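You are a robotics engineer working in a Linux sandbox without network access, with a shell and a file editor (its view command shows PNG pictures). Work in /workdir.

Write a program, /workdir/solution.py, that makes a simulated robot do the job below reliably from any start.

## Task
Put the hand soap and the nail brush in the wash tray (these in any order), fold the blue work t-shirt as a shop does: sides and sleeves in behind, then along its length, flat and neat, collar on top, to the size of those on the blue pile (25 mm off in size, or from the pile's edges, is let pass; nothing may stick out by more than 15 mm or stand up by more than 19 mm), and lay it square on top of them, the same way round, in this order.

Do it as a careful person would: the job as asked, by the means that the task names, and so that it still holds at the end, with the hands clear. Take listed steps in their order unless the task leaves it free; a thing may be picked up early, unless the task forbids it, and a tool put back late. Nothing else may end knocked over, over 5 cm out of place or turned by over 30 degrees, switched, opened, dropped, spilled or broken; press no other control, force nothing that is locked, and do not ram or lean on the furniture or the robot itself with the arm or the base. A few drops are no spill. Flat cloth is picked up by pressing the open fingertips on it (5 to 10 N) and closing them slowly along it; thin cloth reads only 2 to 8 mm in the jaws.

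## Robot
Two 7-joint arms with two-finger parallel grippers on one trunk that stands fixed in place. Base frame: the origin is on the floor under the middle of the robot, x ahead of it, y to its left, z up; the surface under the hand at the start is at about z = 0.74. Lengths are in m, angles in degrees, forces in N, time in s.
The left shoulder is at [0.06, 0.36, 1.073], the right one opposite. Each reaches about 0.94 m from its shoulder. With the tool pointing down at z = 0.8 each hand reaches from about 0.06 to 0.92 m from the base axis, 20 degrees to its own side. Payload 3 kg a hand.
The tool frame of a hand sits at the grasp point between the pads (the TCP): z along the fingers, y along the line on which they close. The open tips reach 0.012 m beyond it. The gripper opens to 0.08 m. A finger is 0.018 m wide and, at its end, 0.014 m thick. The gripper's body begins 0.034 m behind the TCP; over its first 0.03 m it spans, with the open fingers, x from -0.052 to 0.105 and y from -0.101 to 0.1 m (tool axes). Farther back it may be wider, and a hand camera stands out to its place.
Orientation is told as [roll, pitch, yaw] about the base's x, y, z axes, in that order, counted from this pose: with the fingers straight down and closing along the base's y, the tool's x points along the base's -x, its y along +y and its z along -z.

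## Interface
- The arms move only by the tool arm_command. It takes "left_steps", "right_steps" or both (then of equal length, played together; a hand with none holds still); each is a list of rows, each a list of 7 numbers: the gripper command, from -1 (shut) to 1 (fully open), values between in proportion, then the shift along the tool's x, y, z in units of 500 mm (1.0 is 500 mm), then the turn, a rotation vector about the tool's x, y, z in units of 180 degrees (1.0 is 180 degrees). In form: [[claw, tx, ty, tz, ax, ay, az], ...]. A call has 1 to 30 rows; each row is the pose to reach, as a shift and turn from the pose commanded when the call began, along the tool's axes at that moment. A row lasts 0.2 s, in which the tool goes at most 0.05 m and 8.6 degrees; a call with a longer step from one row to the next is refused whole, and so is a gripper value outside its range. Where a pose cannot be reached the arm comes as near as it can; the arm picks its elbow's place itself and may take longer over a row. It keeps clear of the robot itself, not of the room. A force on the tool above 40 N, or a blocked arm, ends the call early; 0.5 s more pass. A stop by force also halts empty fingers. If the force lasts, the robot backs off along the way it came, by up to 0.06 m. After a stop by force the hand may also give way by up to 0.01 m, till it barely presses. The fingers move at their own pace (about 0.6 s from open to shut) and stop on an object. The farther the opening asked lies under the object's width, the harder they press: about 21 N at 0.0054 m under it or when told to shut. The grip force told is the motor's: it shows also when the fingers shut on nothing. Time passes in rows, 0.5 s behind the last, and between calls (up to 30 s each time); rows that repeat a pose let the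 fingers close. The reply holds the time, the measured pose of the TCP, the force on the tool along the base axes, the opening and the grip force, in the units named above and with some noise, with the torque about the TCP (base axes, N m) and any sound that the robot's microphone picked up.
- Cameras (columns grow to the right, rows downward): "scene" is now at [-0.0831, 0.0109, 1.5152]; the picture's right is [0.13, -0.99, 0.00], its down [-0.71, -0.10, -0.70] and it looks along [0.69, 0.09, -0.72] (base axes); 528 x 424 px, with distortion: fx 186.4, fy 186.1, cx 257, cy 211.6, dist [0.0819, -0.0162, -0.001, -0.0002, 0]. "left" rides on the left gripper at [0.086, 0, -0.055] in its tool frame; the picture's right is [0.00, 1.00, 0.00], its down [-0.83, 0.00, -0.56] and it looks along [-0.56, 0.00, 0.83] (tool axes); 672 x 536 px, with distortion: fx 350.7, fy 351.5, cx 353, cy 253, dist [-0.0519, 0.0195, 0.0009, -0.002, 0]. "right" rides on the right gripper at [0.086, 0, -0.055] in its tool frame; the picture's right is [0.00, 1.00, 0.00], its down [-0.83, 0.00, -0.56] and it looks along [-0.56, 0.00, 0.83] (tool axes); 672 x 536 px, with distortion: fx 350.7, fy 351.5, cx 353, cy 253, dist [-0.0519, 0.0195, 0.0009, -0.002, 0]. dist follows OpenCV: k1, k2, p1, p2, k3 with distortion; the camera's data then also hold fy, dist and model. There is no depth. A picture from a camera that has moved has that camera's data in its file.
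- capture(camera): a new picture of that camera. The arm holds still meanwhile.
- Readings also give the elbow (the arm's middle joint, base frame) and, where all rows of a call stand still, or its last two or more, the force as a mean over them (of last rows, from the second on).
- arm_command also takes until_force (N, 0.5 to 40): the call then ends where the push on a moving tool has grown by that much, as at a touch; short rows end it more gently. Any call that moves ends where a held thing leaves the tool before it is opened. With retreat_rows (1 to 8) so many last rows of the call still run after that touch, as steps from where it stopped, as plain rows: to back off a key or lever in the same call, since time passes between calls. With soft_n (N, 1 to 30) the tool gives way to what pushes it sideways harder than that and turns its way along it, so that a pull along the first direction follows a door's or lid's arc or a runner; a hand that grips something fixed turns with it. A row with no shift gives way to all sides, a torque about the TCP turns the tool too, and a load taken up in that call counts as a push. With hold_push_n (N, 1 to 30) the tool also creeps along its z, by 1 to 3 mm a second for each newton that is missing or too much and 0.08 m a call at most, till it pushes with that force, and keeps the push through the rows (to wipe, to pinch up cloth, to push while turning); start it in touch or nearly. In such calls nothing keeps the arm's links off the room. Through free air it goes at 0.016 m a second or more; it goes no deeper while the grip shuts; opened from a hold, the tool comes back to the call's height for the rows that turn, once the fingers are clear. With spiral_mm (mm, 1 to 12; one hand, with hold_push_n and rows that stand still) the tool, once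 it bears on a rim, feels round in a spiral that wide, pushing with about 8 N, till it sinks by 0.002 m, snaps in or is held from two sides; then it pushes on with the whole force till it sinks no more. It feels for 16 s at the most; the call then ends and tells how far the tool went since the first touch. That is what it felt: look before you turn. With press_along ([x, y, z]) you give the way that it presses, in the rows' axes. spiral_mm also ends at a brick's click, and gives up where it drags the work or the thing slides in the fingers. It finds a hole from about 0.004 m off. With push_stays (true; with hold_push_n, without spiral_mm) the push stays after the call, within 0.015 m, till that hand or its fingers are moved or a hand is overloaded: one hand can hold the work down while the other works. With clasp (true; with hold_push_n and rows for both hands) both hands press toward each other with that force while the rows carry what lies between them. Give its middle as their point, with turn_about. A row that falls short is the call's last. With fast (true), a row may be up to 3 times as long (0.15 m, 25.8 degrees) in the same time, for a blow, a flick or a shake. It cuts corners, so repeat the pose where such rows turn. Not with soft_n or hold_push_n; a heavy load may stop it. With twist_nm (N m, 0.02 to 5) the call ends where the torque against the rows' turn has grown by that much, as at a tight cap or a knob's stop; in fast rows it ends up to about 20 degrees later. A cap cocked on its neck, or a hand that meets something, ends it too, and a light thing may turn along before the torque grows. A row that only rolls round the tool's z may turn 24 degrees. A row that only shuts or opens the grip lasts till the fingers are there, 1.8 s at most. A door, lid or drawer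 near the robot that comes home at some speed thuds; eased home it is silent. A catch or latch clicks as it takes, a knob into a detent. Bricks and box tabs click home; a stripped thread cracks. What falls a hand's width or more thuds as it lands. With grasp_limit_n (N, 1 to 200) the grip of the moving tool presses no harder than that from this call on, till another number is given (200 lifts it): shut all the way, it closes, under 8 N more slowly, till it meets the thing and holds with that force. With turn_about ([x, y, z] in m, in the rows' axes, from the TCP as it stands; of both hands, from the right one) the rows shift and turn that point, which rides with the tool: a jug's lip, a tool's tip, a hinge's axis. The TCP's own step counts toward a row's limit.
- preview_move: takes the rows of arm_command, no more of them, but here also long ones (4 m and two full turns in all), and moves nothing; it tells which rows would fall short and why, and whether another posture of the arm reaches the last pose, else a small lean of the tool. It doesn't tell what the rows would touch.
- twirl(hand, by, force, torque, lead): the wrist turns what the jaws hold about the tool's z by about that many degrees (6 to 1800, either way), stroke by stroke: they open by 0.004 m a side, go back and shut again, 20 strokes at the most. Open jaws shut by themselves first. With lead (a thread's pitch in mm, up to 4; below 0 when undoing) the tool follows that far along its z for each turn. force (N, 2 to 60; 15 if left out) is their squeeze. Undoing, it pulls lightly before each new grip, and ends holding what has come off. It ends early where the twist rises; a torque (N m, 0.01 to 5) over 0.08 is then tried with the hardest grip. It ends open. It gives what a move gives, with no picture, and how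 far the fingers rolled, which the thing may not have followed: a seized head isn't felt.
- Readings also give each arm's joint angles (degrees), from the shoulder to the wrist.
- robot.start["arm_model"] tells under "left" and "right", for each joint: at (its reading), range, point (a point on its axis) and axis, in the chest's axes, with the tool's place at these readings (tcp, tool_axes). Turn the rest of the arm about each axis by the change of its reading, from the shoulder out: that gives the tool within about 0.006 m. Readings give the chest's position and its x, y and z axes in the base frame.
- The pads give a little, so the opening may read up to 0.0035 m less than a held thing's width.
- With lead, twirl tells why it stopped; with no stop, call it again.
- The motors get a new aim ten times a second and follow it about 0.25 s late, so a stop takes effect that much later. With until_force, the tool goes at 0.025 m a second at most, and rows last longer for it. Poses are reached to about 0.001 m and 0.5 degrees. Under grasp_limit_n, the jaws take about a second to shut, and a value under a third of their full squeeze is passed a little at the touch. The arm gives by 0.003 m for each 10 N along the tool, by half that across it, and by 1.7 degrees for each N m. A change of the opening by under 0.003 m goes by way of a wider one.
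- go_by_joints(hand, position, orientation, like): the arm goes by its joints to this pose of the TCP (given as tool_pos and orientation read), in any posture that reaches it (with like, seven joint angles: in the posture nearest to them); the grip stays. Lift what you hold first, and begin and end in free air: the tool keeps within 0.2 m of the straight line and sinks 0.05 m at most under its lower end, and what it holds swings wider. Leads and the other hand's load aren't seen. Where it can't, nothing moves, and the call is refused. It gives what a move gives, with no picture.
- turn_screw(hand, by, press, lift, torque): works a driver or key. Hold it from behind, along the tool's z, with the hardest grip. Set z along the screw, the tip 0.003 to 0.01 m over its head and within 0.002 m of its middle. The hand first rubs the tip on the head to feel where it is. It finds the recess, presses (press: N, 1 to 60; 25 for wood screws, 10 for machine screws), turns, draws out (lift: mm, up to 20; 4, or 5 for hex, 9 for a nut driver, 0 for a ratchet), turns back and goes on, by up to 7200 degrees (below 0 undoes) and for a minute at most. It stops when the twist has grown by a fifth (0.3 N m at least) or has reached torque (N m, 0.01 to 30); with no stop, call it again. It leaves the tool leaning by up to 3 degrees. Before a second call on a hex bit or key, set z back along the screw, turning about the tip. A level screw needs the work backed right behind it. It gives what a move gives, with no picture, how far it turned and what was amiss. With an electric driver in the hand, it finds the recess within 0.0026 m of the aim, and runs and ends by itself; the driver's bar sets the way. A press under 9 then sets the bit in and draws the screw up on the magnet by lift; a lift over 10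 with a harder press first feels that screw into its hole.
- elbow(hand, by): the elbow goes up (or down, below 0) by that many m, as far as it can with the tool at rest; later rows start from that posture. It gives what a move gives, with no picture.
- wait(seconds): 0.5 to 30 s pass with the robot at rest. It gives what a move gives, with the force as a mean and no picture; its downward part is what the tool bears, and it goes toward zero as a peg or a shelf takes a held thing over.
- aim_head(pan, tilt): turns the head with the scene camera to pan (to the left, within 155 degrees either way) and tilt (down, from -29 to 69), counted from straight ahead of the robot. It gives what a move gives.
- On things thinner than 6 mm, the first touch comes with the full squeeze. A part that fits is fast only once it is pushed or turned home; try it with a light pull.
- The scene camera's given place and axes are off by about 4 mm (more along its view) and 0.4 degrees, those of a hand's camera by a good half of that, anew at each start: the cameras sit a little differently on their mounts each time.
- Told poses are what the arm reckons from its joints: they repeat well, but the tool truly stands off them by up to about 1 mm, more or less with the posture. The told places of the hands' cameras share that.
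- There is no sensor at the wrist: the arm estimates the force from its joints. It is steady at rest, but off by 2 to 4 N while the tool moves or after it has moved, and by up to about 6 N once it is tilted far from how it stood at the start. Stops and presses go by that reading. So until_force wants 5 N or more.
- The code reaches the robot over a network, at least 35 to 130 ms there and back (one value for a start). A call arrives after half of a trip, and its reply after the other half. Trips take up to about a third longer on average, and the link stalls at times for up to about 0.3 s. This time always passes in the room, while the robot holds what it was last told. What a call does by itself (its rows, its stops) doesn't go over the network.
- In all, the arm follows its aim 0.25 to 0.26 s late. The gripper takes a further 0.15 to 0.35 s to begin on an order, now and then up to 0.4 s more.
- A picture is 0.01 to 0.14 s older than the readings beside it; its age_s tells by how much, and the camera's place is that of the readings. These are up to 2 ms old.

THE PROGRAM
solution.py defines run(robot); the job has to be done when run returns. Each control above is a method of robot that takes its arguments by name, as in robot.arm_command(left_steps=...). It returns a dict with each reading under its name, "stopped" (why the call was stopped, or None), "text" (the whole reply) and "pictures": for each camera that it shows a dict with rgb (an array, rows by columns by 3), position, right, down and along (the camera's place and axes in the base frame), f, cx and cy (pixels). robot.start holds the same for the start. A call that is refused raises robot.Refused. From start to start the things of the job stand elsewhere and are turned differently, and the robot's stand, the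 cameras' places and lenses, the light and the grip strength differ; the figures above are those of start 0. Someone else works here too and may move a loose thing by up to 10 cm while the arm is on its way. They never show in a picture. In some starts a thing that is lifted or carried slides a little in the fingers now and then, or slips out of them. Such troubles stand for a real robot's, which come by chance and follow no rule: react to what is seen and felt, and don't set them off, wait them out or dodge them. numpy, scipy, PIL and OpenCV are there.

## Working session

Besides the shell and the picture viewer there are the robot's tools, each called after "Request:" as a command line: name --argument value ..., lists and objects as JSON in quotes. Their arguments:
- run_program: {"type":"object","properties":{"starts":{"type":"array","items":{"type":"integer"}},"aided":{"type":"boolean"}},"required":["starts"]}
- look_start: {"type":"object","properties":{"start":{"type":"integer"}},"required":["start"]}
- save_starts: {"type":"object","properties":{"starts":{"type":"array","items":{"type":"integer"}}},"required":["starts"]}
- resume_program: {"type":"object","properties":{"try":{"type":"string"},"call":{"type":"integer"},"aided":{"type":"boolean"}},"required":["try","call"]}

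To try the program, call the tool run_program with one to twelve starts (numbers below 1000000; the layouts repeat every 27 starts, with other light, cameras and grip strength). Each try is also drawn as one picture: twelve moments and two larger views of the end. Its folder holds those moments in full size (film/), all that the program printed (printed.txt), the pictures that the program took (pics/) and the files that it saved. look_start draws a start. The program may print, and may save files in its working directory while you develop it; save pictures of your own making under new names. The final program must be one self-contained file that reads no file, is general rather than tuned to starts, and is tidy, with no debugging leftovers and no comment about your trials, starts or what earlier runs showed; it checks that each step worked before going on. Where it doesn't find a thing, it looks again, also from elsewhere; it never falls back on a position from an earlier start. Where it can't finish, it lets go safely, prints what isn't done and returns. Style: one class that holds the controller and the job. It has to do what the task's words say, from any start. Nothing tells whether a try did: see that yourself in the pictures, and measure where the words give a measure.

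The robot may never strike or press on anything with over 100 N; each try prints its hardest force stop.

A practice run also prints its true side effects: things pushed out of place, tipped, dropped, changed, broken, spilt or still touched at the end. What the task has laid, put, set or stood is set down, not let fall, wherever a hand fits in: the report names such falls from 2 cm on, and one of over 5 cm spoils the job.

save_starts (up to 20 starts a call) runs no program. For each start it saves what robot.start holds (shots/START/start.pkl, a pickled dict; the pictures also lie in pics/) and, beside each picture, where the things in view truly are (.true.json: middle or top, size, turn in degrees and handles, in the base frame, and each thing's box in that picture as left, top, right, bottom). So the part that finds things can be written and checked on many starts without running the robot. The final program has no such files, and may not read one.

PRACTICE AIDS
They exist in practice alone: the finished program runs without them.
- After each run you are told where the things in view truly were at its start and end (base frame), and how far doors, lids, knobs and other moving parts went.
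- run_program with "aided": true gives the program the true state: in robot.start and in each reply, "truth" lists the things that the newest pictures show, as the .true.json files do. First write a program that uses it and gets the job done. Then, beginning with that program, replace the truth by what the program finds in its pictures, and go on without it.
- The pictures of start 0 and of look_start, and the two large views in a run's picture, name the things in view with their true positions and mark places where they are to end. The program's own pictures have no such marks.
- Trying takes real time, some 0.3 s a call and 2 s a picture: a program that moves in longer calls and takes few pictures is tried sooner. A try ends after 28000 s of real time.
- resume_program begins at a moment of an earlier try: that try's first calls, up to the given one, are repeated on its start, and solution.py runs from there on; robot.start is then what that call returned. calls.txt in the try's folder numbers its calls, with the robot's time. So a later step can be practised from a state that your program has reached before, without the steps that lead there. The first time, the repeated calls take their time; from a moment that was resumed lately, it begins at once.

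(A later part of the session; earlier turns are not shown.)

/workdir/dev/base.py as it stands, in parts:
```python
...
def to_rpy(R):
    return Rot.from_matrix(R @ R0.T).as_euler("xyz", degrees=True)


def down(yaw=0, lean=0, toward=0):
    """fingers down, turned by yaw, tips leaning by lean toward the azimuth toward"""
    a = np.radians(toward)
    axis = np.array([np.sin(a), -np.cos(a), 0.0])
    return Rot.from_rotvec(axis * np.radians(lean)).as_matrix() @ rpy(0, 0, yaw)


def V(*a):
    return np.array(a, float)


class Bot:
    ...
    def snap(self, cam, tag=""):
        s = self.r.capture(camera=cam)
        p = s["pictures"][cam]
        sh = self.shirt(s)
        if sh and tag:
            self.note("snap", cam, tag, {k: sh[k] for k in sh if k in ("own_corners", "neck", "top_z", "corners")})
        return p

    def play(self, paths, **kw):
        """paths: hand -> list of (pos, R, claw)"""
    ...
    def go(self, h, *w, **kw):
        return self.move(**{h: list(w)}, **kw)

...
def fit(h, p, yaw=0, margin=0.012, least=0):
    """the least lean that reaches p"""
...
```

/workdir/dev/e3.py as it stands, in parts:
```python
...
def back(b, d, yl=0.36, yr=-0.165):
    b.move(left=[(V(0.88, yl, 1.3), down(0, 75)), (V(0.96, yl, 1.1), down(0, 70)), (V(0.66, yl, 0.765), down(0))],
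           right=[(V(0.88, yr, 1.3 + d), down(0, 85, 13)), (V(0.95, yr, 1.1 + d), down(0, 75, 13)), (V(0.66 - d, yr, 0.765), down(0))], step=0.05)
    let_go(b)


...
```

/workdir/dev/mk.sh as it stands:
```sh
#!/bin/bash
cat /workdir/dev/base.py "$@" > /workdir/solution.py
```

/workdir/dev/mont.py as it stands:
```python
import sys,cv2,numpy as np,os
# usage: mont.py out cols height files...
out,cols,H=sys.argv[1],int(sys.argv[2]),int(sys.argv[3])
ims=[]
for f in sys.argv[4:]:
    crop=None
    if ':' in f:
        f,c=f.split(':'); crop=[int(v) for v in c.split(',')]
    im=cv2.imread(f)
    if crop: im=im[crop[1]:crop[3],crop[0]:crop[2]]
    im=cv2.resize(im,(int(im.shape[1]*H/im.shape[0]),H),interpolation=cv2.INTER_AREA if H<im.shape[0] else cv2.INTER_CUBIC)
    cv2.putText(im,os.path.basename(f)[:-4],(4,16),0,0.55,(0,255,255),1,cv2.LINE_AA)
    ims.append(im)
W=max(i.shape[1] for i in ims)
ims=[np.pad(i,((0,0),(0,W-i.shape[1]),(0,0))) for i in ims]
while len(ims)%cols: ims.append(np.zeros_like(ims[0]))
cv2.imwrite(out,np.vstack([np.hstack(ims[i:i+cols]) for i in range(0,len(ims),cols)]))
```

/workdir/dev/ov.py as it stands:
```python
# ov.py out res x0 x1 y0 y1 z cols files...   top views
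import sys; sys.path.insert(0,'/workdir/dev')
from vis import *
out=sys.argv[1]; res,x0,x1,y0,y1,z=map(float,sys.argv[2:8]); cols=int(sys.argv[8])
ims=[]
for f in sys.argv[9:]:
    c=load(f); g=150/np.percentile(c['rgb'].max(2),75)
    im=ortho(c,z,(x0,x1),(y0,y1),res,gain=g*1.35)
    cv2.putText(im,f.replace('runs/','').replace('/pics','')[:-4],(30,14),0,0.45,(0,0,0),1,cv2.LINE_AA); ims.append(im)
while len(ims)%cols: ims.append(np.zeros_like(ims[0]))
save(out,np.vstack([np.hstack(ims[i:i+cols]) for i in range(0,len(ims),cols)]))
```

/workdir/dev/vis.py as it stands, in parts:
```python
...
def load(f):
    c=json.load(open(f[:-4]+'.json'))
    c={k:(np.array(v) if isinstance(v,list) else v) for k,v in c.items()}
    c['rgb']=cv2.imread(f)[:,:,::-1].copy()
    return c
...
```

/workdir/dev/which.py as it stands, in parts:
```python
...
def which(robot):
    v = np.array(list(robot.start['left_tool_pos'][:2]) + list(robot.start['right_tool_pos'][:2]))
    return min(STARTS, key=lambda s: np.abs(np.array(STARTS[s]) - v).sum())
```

View /tmp/c.png

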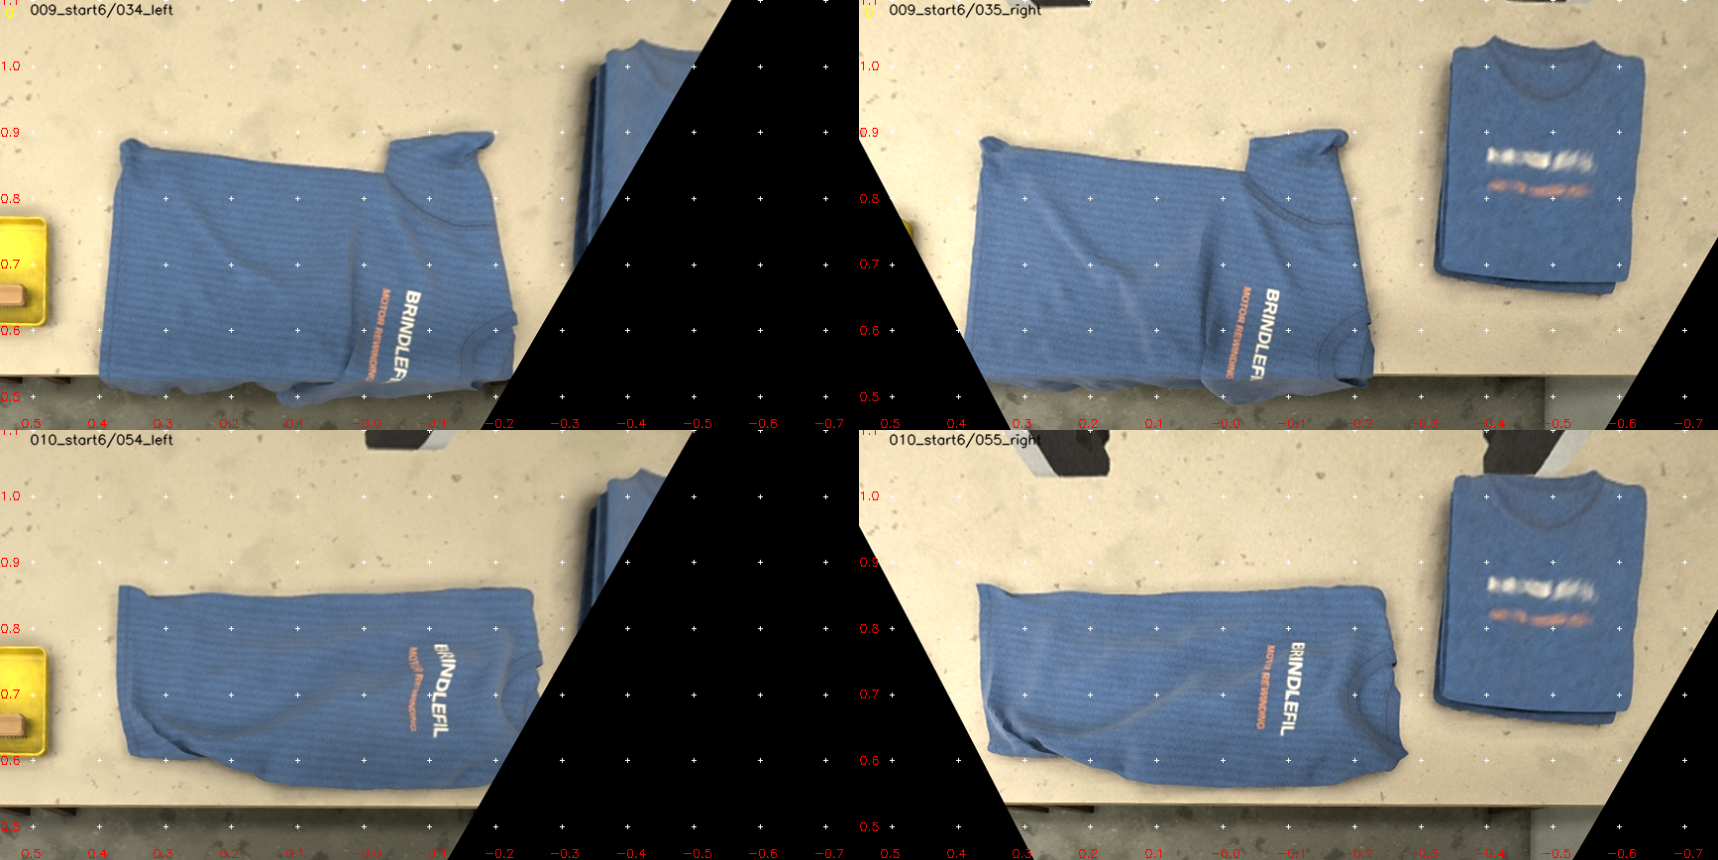

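View /workdir/runs/010_start6/film.png

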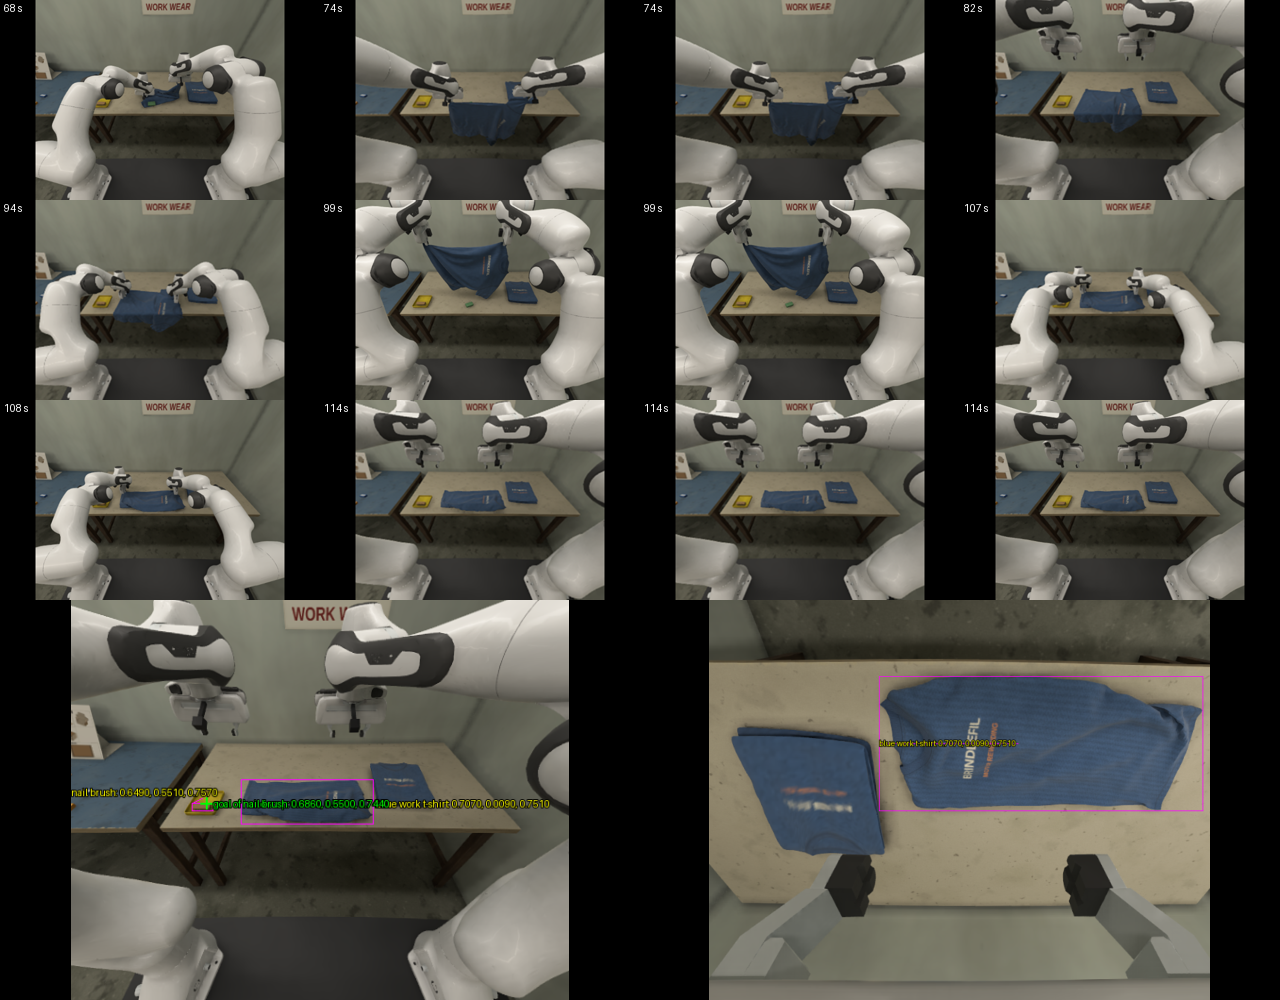

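```bash
cd /workdir; cat > dev/e6.py <<'EOF'

def piles(s):
    t = s["truth"]; t = t["things"] if isinstance(t, dict) else t
    return sorted([x for x in t if x["name"] == "folded blue t-shirt"], key=lambda x: -x["centre"][2])

def tell(b, tag):
    s = b.r.capture(camera="scene")
    print(tag, [(p["centre"], p["yaw"], p["tilt"]) for p in piles(s)], b.s["right_tool_pos"], b.s["right_force"], b.s["stopped"])

def run(robot):
    b = Bot(robot); n = which(robot)
    P = piles(robot.start)[0]; c = V(*P["centre"]); a = P["yaw"] + 90
    u = V(np.cos(np.radians(a)), np.sin(np.radians(a)), 0); v = V(-u[1], u[0], 0)
    tell(b, "start %d" % n)
    if n in (0, 1):
        p = V(c[0], c[1], 0.795); R = down(a)
        b.go("right", (p + V(0, 0, 0.06), R, 1), (p, R), step=0.05)
        f = 5 if n == 0 else 20
        b.play({"right": [(p, R, 1)] * 5}, hold_push_n=f); tell(b, "pressed")
        for k in range(2):
            p = b.cmd["right"][0]
            b.play({"right": [(p - u * 0.01 * (i + 1), R, 1) for i in range(5)]}, hold_push_n=f); tell(b, "dragged")
    else:
        if n == 2:
            p = c - v * 0.18; d = v; yaw = a + 90
        elif n == 3:
            p = c - v * 0.18 + u * 0.03; d = v - 0.4 * u; yaw = a + 90
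        else:
            p = c - u * 0.23; d = u; yaw = a
        p[2] = 0.76
        R = fit("right", p, yaw)
        print(to_rpy(R))
        b.go("right", (p + V(0, 0, 0.08), R, 1), (p, R), step=0.04); tell(b, "beside")
        for k in range(3):
            b.go("right", (b.cmd["right"][0] + d * 0.035, R), step=0.01, until_force=25); tell(b, "pushed")
    b.snap("right")
    b.go("right", (b.cmd["right"][0] + V(0, 0, 0.1), None), (V(0.55, -0.45, 1.2), down(0)), step=0.05)
    b.snap("right")
EOF
dev/mk.sh dev/which.py dev/e6.py
python - <<'EOF'
import json
for s in range(27):
    t=json.load(open(f'/workdir/shots/{s}/pics/000_scene.true.json'))['things']
    print(s,[(x['centre'][:2],x['yaw']) for x in t if x['name'].startswith('folded')],[(x['name'][-4:],x['centre'][:2],x['yaw']) for x in t if x['name'] in('hand soap','nail brush')])
EOF
```

```text
0 [([0.803, -0.542], -97.0), ([0.807, -0.555], -99.0)] [('soap', [0.604, -0.107], -89.0), ('rush', [0.621, -0.206], -115.0)]
1 [([0.821, -0.409], -90.0), ([0.827, -0.418], -93.0)] [('soap', [0.606, -0.103], -61.0), ('rush', [0.589, -0.272], -77.0)]
2 [] [('soap', [0.591, -0.099], -73.0), ('rush', [0.585, -0.294], -99.0)]
3 [] [('soap', [0.617, -0.145], -98.0), ('rush', [0.69, -0.271], -102.0)]
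4 [] [('soap', [0.667, -0.247], -103.0), ('rush', [0.585, -0.322], -85.0)]
5 [] [('soap', [0.675, -0.236], -81.0), ('rush', [0.591, -0.269], -115.0)]
6 [([0.85, -0.462], -94.0)] [('soap', [0.608, -0.086], -81.0), ('rush', [0.61, -0.217], -84.0)]
7 [([0.831, -0.421], -96.0)] [('soap', [0.593, -0.199], -76.0), ('rush', [0.585, -0.336], -104.0)]
8 [([0.776, -0.525], -78.0), ([0.781, -0.526], -81.0)] [('soap', [0.609, -0.075], -69.0), ('rush', [0.633, -0.225], -119.0)]
9 [([0.835, -0.532], -82.0), ([0.839, -0.531], -84.0)] [('soap', [0.613, -0.108], -87.0), ('rush', [0.612, -0.259], -103.0)]
10 [([0.8, -0.516], -84.0), ([0.805, -0.518], -87.0)] [('soap', [0.626, -0.198], -69.0), ('rush', [0.6, -0.3], -94.0)]
11 [] [('soap', [0.588, -0.08], -93.0), ('rush', [0.592, -0.254], -89.0)]
12 [([0.853, -0.525], -104.0), ([0.854, -0.529], -106.0)] [('soap', [0.681, -0.228], -87.0), ('rush', [0.59, -0.306], -72.0)]
13 [] [('soap', [0.607, -0.181], -85.0), ('rush', [0.669, -0.236], -92.0)]
14 [] [('soap', [0.614, -0.141], -93.0), ('rush', [0.663, -0.243], -73.0)]
15 [] [('soap', [0.609, -0.152], -86.0), ('rush', [0.629, -0.276], -60.0)]
16 [] [('soap', [0.689, -0.287], -58.0), ('rush', [0.61, -0.25], -99.0)]
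17 [] [('soap', [0.587, -0.104], -91.0), ('rush', [0.609, -0.202], -60.0)]
18 [] [('soap', [0.626, -0.149], -121.0), ('rush', [0.606, -0.277], -99.0)]
19 [([0.792, -0.533], -93.0), ([0.797, -0.545], -95.0)] [('soap', [0.69, -0.267], -82.0), ('rush', [0.608, -0.252], -92.0)]
20 [] [('soap', [0.702, -0.267], -94.0), ('rush', [0.605, -0.313], -93.0)]
21 [([0.828, -0.5], -95.0)] [('soap', [0.601, -0.145], -121.0), ('rush', [0.658, -0.279], -94.0)]
22 [([0.835, -0.419], -85.0), ([0.84, -0.423], -88.0)] [('soap', [0.615, -0.183], -90.0), ('rush', [0.586, -0.337], -103.0)]
23 [] [('soap', [0.6, -0.197], -108.0), ('rush', [0.571, -0.304], -96.0)]
24 [] [('soap', [0.631, -0.197], -110.0), ('rush', [0.721, -0.306], -86.0)]
25 [] [('soap', [0.582, 0.018], -83.0), ('rush', [0.615, -0.149], -72.0)]
26 [] [('soap', [0.63, -0.143], -93.0), ('rush', [0.674, -0.286], -93.0)]
```

Request:
run_program --starts '[0,1,2,3,4]' --aided true

```text
start 0: the program ran to its end; ended at 11 s after 11 calls; force stops 0; side effects: none; picture: runs/011_start0/film.png
truly, at the start (base frame, m): hand soap middle [0.604, -0.107, 0.752], turned -89.0 degrees; wash tray top [0.695, 0.33, 0.744], turned -90.0 degrees; nail brush middle [0.621, -0.206, 0.753], turned -115.0 degrees; blue work t-shirt middle [0.768, -0.025, 0.764], its own corners (two of the hem, then the upper outer ends) [[0.737, 0.151, 0.75], [0.764, 0.064, 0.741], [0.823, 0.102, 0.741], [0.798, 0.022, 0.784]], the middle of its top edge [0.762, 0.011, 0.776], 22% lying open; wash tray middle [0.695, 0.33, 0.751], turned -90.0 degrees; folded blue t-shirt middle [0.803, -0.542, 0.769], turned -97.0 degrees; folded blue t-shirt middle [0.807, -0.555, 0.749], turned -99.0 degrees
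truly, at the end (base frame, m): hand soap middle [0.604, -0.107, 0.752], turned -89.0 degrees; wash tray top [0.695, 0.33, 0.744], turned -90.0 degrees; nail brush middle [0.621, -0.206, 0.753], turned -115.0 degrees; blue work t-shirt middle [0.768, -0.025, 0.764], its own corners (two of the hem, then the upper outer ends) [[0.737, 0.151, 0.75], [0.764, 0.064, 0.741], [0.823, 0.102, 0.741], [0.798, 0.022, 0.784]], the middle of its top edge [0.762, 0.011, 0.776], 22% lying open; wash tray middle [0.695, 0.33, 0.751], turned -90.0 degrees
start 0 [([0.803, -0.542, 0.769], -97.0, 0), ([0.807, -0.555, 0.749], -99.0, 0)] [0.623, -0.3059, 1.0661] [0.0, 0.0, 0.0] None
pressed [([0.803, -0.542, 0.768], -97.0, 0), ([0.807, -0.555, 0.749], -99.0, 0)] [0.8028, -0.5414, 0.7899] [-1.0, -0.4, 2.4] None
dragged [([0.8, -0.542, 0.768], -97.0, 0), ([0.804, -0.555, 0.749], -99.0, 0)] [0.7531, -0.5359, 0.7896] [0.9, 0.1, 5.5] None
dragged [([0.798, -0.542, 0.768], -97.0, 0), ([0.802, -0.554, 0.749], -99.0, 0)] [0.7033, -0.5297, 0.7892] [1.2, 0.6, 1.2] None

start 1: the program ran to its end; ended at 11 s after 11 calls; force stops 0; side effects: shop pile was pushed out of place; picture: runs/011_start1/film.png
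truly, at the start (base frame, m): hand soap middle [0.606, -0.103, 0.752], turned -61.0 degrees; wash tray top [0.695, 0.33, 0.744], turned -90.0 degrees; nail brush middle [0.589, -0.272, 0.753], turned -77.0 degrees; blue work t-shirt middle [0.768, -0.025, 0.764], its own corners (two of the hem, then the upper outer ends) [[0.737, 0.151, 0.75], [0.764, 0.064, 0.741], [0.823, 0.102, 0.741], [0.798, 0.022, 0.784]], the middle of its top edge [0.762, 0.011, 0.776], 22% lying open; wash tray middle [0.695, 0.33, 0.751], turned -90.0 degrees; folded blue t-shirt middle [0.821, -0.409, 0.769], turned -90.0 degrees; folded blue t-shirt middle [0.827, -0.418, 0.749], turned -93.0 degrees
truly, at the end (base frame, m): hand soap middle [0.606, -0.103, 0.752], turned -61.0 degrees; wash tray top [0.695, 0.33, 0.744], turned -90.0 degrees; nail brush middle [0.567, -0.269, 0.753], turned -104.0 degrees; blue work t-shirt middle [0.768, -0.025, 0.764], its own corners (two of the hem, then the upper outer ends) [[0.737, 0.151, 0.75], [0.764, 0.064, 0.741], [0.823, 0.102, 0.741], [0.798, 0.022, 0.784]], the middle of its top edge [0.762, 0.011, 0.776], 22% lying open; wash tray middle [0.695, 0.33, 0.751], turned -90.0 degrees
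start 1 [([0.821, -0.409, 0.769], -90.0, 0), ([0.827, -0.418, 0.749], -93.0, 0)] [0.5258, -0.3027, 1.0311] [0.0, 0.0, 0.0] None
pressed [([0.821, -0.409, 0.767], -90.0, 0), ([0.827, -0.418, 0.749], -93.0, 0)] [0.8221, -0.4085, 0.7871] [-7.4, 0.0, 19.9] None
dragged [([0.798, -0.409, 0.767], -90.0, 0), ([0.805, -0.419, 0.749], -93.0, 0)] [0.7778, -0.4086, 0.7875] [10.7, -0.5, 17.0] None
dragged [([0.758, -0.41, 0.767], -90.0, 0), ([0.765, -0.419, 0.749], -93.0, 0)] [0.7277, -0.4088, 0.7873] [10.0, 0.1, 17.9] None

start 2: the program crashed; ended at 0 s after 0 calls; force stops 0; side effects: none; picture: runs/011_start2/film.png
truly, at the start (base frame, m): hand soap middle [0.591, -0.099, 0.752], turned -73.0 degrees; wash tray top [0.695, 0.33, 0.744], turned -90.0 degrees; nail brush middle [0.585, -0.294, 0.753], turned -99.0 degrees; blue work t-shirt middle [0.768, -0.025, 0.764], its own corners (two of the hem, then the upper outer ends) [[0.737, 0.15, 0.75], [0.764, 0.064, 0.741], [0.823, 0.102, 0.741], [0.798, 0.021, 0.784]], the middle of its top edge [0.762, 0.011, 0.776], 22% lying open; wash tray middle [0.695, 0.33, 0.751], turned -90.0 degrees
truly, at the end (base frame, m): hand soap middle [0.591, -0.099, 0.752], turned -73.0 degrees; wash tray top [0.695, 0.33, 0.744], turned -90.0 degrees; nail brush middle [0.585, -0.294, 0.753], turned -99.0 degrees; blue work t-shirt middle [0.768, -0.025, 0.764], its own corners (two of the hem, then the upper outer ends) [[0.737, 0.15, 0.75], [0.764, 0.064, 0.741], [0.823, 0.102, 0.741], [0.798, 0.021, 0.784]], the middle of its top edge [0.762, 0.011, 0.776], 22% lying open; wash tray middle [0.695, 0.33, 0.751], turned -90.0 degrees
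Traceback (most recent call last):
  File "solution.py", line 217, in run
    P = piles(robot.start)[0]; c = V(*P["centre"]); a = P["yaw"] + 90
        ~~~~~~~~~~~~~~~~~~^^^
IndexError: list index out of range

start 3: the program crashed; ended at 0 s after 0 calls; force stops 0; side effects: none; picture: runs/011_start3/film.png
truly, at the start (base frame, m): hand soap middle [0.617, -0.145, 0.752], turned -98.0 degrees; wash tray top [0.695, 0.33, 0.744], turned -90.0 degrees; nail brush middle [0.69, -0.271, 0.753], turned -102.0 degrees; blue work t-shirt middle [0.768, -0.025, 0.764], its own corners (two of the hem, then the upper outer ends) [[0.737, 0.15, 0.75], [0.764, 0.064, 0.741], [0.823, 0.102, 0.741], [0.798, 0.021, 0.784]], the middle of its top edge [0.762, 0.011, 0.776], 22% lying open; wash tray middle [0.695, 0.33, 0.751], turned -90.0 degrees
truly, at the end (base frame, m): hand soap middle [0.617, -0.145, 0.752], turned -98.0 degrees; wash tray top [0.695, 0.33, 0.744], turned -90.0 degrees; nail brush middle [0.69, -0.271, 0.753], turned -102.0 degrees; blue work t-shirt middle [0.768, -0.025, 0.764], its own corners (two of the hem, then the upper outer ends) [[0.737, 0.15, 0.75], [0.764, 0.064, 0.741], [0.823, 0.102, 0.741], [0.798, 0.021, 0.784]], the middle of its top edge [0.762, 0.011, 0.776], 22% lying open; wash tray middle [0.695, 0.33, 0.751], turned -90.0 degrees
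Traceback (most recent call last):
  File "solution.py", line 217, in run
    P = piles(robot.start)[0]; c = V(*P["centre"]); a = P["yaw"] + 90
        ~~~~~~~~~~~~~~~~~~^^^
IndexError: list index out of range

start 4: the program crashed; ended at 0 s after 0 calls; force stops 0; side effects: none; picture: runs/011_start4/film.png
truly, at the start (base frame, m): hand soap middle [0.667, -0.247, 0.752], turned -103.0 degrees; wash tray top [0.695, 0.33, 0.744], turned -90.0 degrees; nail brush middle [0.585, -0.322, 0.753], turned -85.0 degrees; blue work t-shirt middle [0.768, -0.025, 0.764], its own corners (two of the hem, then the upper outer ends) [[0.737, 0.15, 0.75], [0.764, 0.064, 0.741], [0.823, 0.102, 0.741], [0.798, 0.021, 0.784]], the middle of its top edge [0.762, 0.011, 0.776], 22% lying open; wash tray middle [0.695, 0.33, 0.751], turned -90.0 degrees
truly, at the end (base frame, m): hand soap middle [0.667, -0.247, 0.752], turned -103.0 degrees; wash tray top [0.695, 0.33, 0.744], turned -90.0 degrees; nail brush middle [0.585, -0.322, 0.753], turned -85.0 degrees; blue work t-shirt middle [0.768, -0.025, 0.764], its own corners (two of the hem, then the upper outer ends) [[0.737, 0.15, 0.75], [0.764, 0.064, 0.741], [0.823, 0.102, 0.741], [0.798, 0.021, 0.784]], the middle of its top edge [0.762, 0.011, 0.776], 22% lying open; wash tray middle [0.695, 0.33, 0.751], turned -90.0 degrees
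Traceback (most recent call last):
  File "solution.py", line 217, in run
    P = piles(robot.start)[0]; c = V(*P["centre"]); a = P["yaw"] + 90
        ~~~~~~~~~~~~~~~~~~^^^
IndexError: list index out of range
```

```bash
cd /workdir
ls runs/011_start0/pics runs/011_start1/pics; python dev/mont.py /tmp/c.png 2 536 runs/011_start0/pics/*_right.png runs/011_start1/pics/*_right.png
```

```text
runs/011_start0/pics:
000_left.json
000_left.png
000_right.json
000_right.png
000_scene.json
000_scene.png
001_scene.json
001_scene.png
004_scene.json
004_scene.png
006_scene.json
006_scene.png
008_scene.json
008_scene.png
009_right.json
009_right.png
011_right.json
011_right.png

runs/011_start1/pics:
000_left.json
000_left.png
000_right.json
000_right.png
000_scene.json
000_scene.png
001_scene.json
001_scene.png
004_scene.json
004_scene.png
006_scene.json
006_scene.png
008_scene.json
008_scene.png
009_right.json
009_right.png
011_right.json
011_right.png
```

View /tmp/c.png

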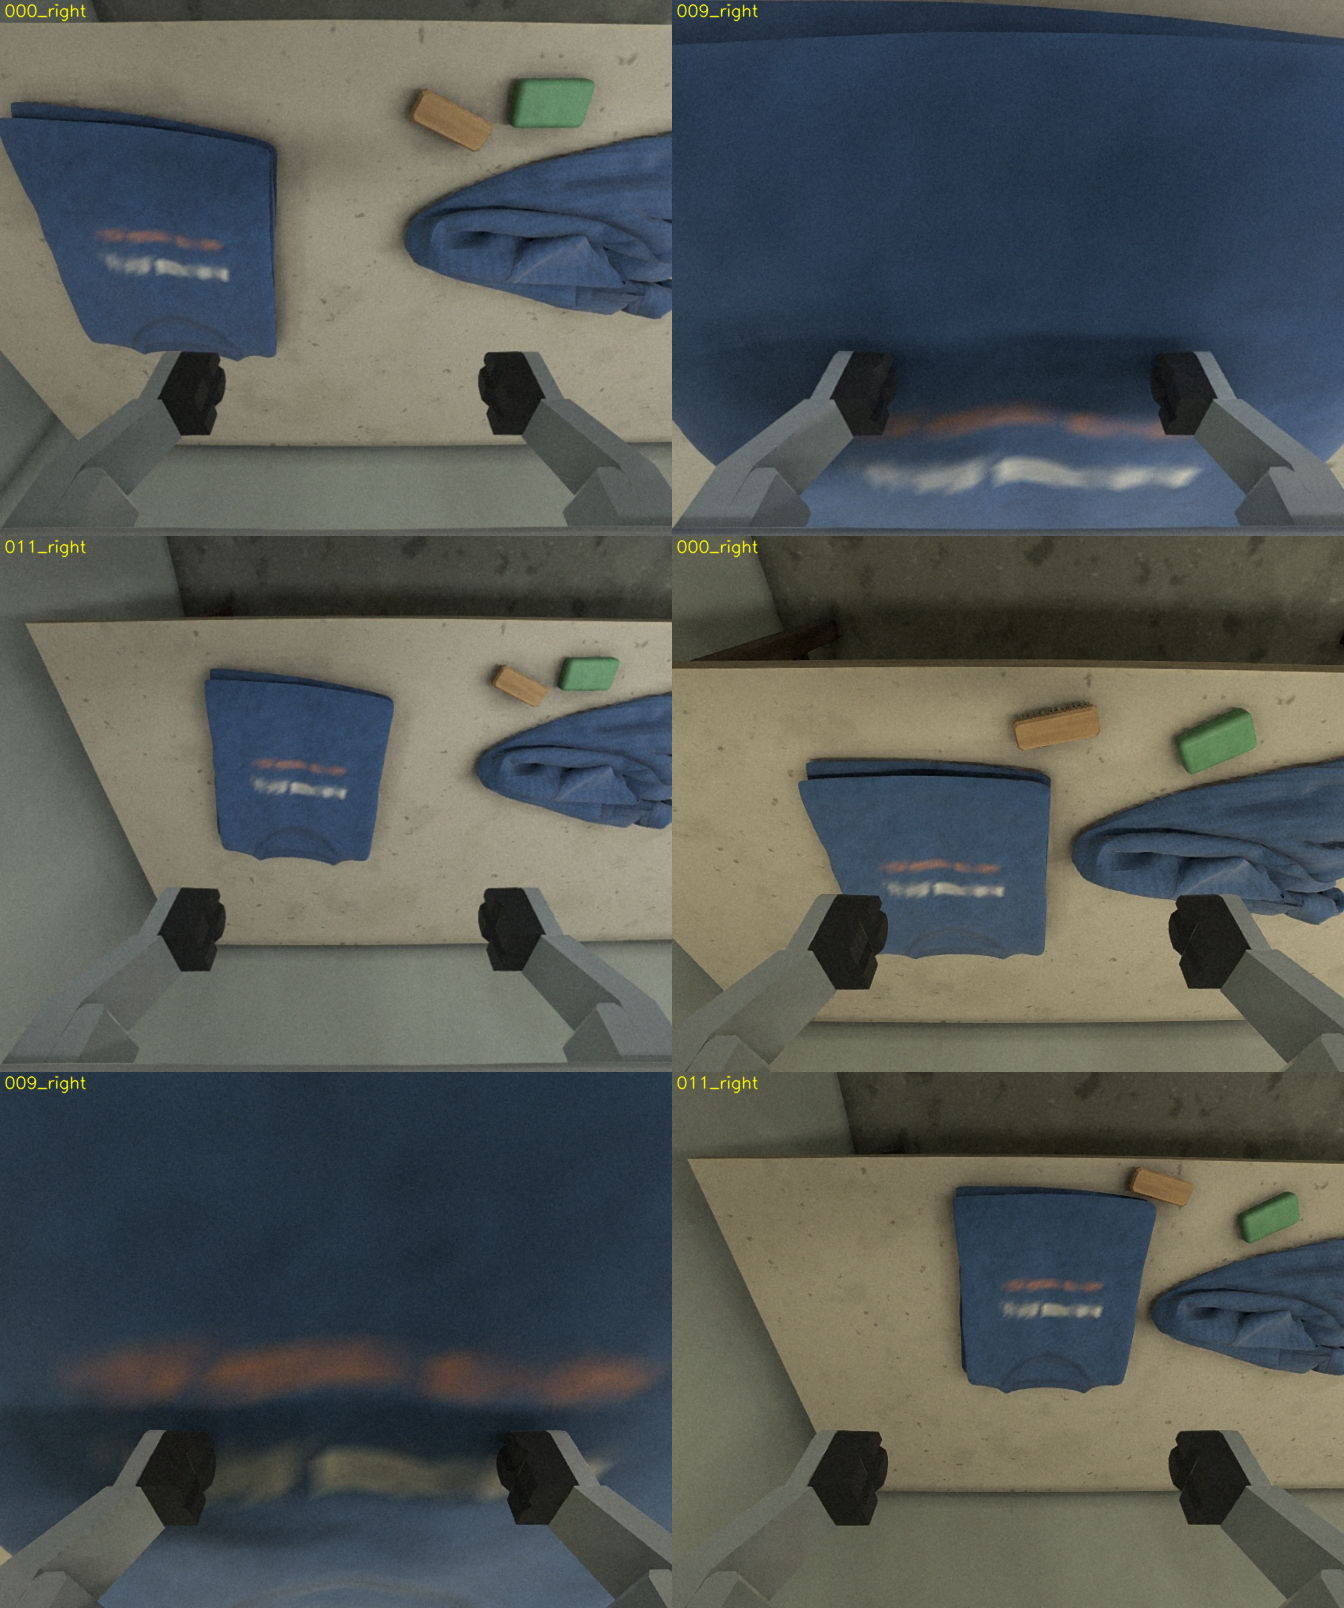

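```bash
cd /workdir; ls runs/00[3-6]*/pics runs/007_start9/pics | grep -v json | tr '\n' ' '; python - <<'EOF'
import sys,glob; sys.path.insert(0,'dev')
from vis import *
for f in sorted(glob.glob('runs/00[3-7]*/pics/*_[lr]*.png')):
    c=load(f); p=c['position']; a=c['along']
    if a[2]<-0.3:
        t=(0.77-p[2])/a[2]; q=p+a*t
        if t<0.33 and abs(q[1])<0.2: print(f,np.round(p,2),np.round(q,2))
EOF
```

```text
runs/003_start1/pics: 000_left.png 000_right.png 000_scene.png  runs/004_start0/pics: 000_left.png 000_right.png 000_scene.png 002_left.png 003_right.png  runs/005_start0/pics: 000_left.png 000_right.png 000_scene.png 002_left.png 003_right.png 005_left.png 011_right.png 014_scene.png 015_left.png 016_right.png  runs/006_start0/pics: 000_left.png 000_right.png 000_scene.png 005_left.png 007_scene.png 009_scene.png 010_right.png  runs/006_start1/pics: 000_left.png 000_right.png 000_scene.png 005_right.png 007_left.png 011_left.png 014_scene.png 016_scene.png 017_left.png 018_right.png  runs/006_start2/pics: 000_left.png 000_right.png 000_scene.png 002_right.png 009_left.png 014_right.png  runs/007_start9/pics: 000_left.png 000_right.png 000_scene.png 022_left.png 027_scene.png 029_scene.png 033_left.png 034_right.png 035_scene.png runs/006_start0/pics/005_left.png [0.66 0.14 0.81] [0.69 0.13 0.77]
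runs/006_start1/pics/005_right.png [ 0.73 -0.04  0.79] [ 0.75 -0.03  0.77]
runs/006_start1/pics/011_left.png [0.68 0.13 0.81] [0.71 0.13 0.77]
runs/007_start11/pics/022_left.png [0.66 0.2  0.91] [0.76 0.2  0.77]
runs/007_start17/pics/017_left.png [0.66 0.2  0.9 ] [0.75 0.2  0.77]
runs/007_start6/pics/022_left.png [0.66 0.2  0.91] [0.76 0.2  0.77]
```

```bash
cd /workdir; python dev/ov.py /tmp/a.png 0.0006 0.57 0.92 -0.28 0.2 0.775 2 runs/004_start0/pics/002_left.png runs/004_start0/pics/003_right.png runs/005_start0/pics/002_left.png runs/005_start0/pics/003_right.png; python - <<'EOF'
import sys,glob; sys.path.insert(0,'/workdir/dev')
from vis import *
for f in ['runs/004_start0/pics/002_left.png','runs/004_start0/pics/003_right.png','runs/005_start0/pics/002_left.png','runs/005_start0/pics/003_right.png']:
    c=load(f); print(np.round(c['position'],2))
EOF
```

```text
[0.46 0.15 1.35]
[ 0.51 -0.45  1.35]
[0.46 0.15 1.35]
[ 0.51 -0.45  1.35]
```

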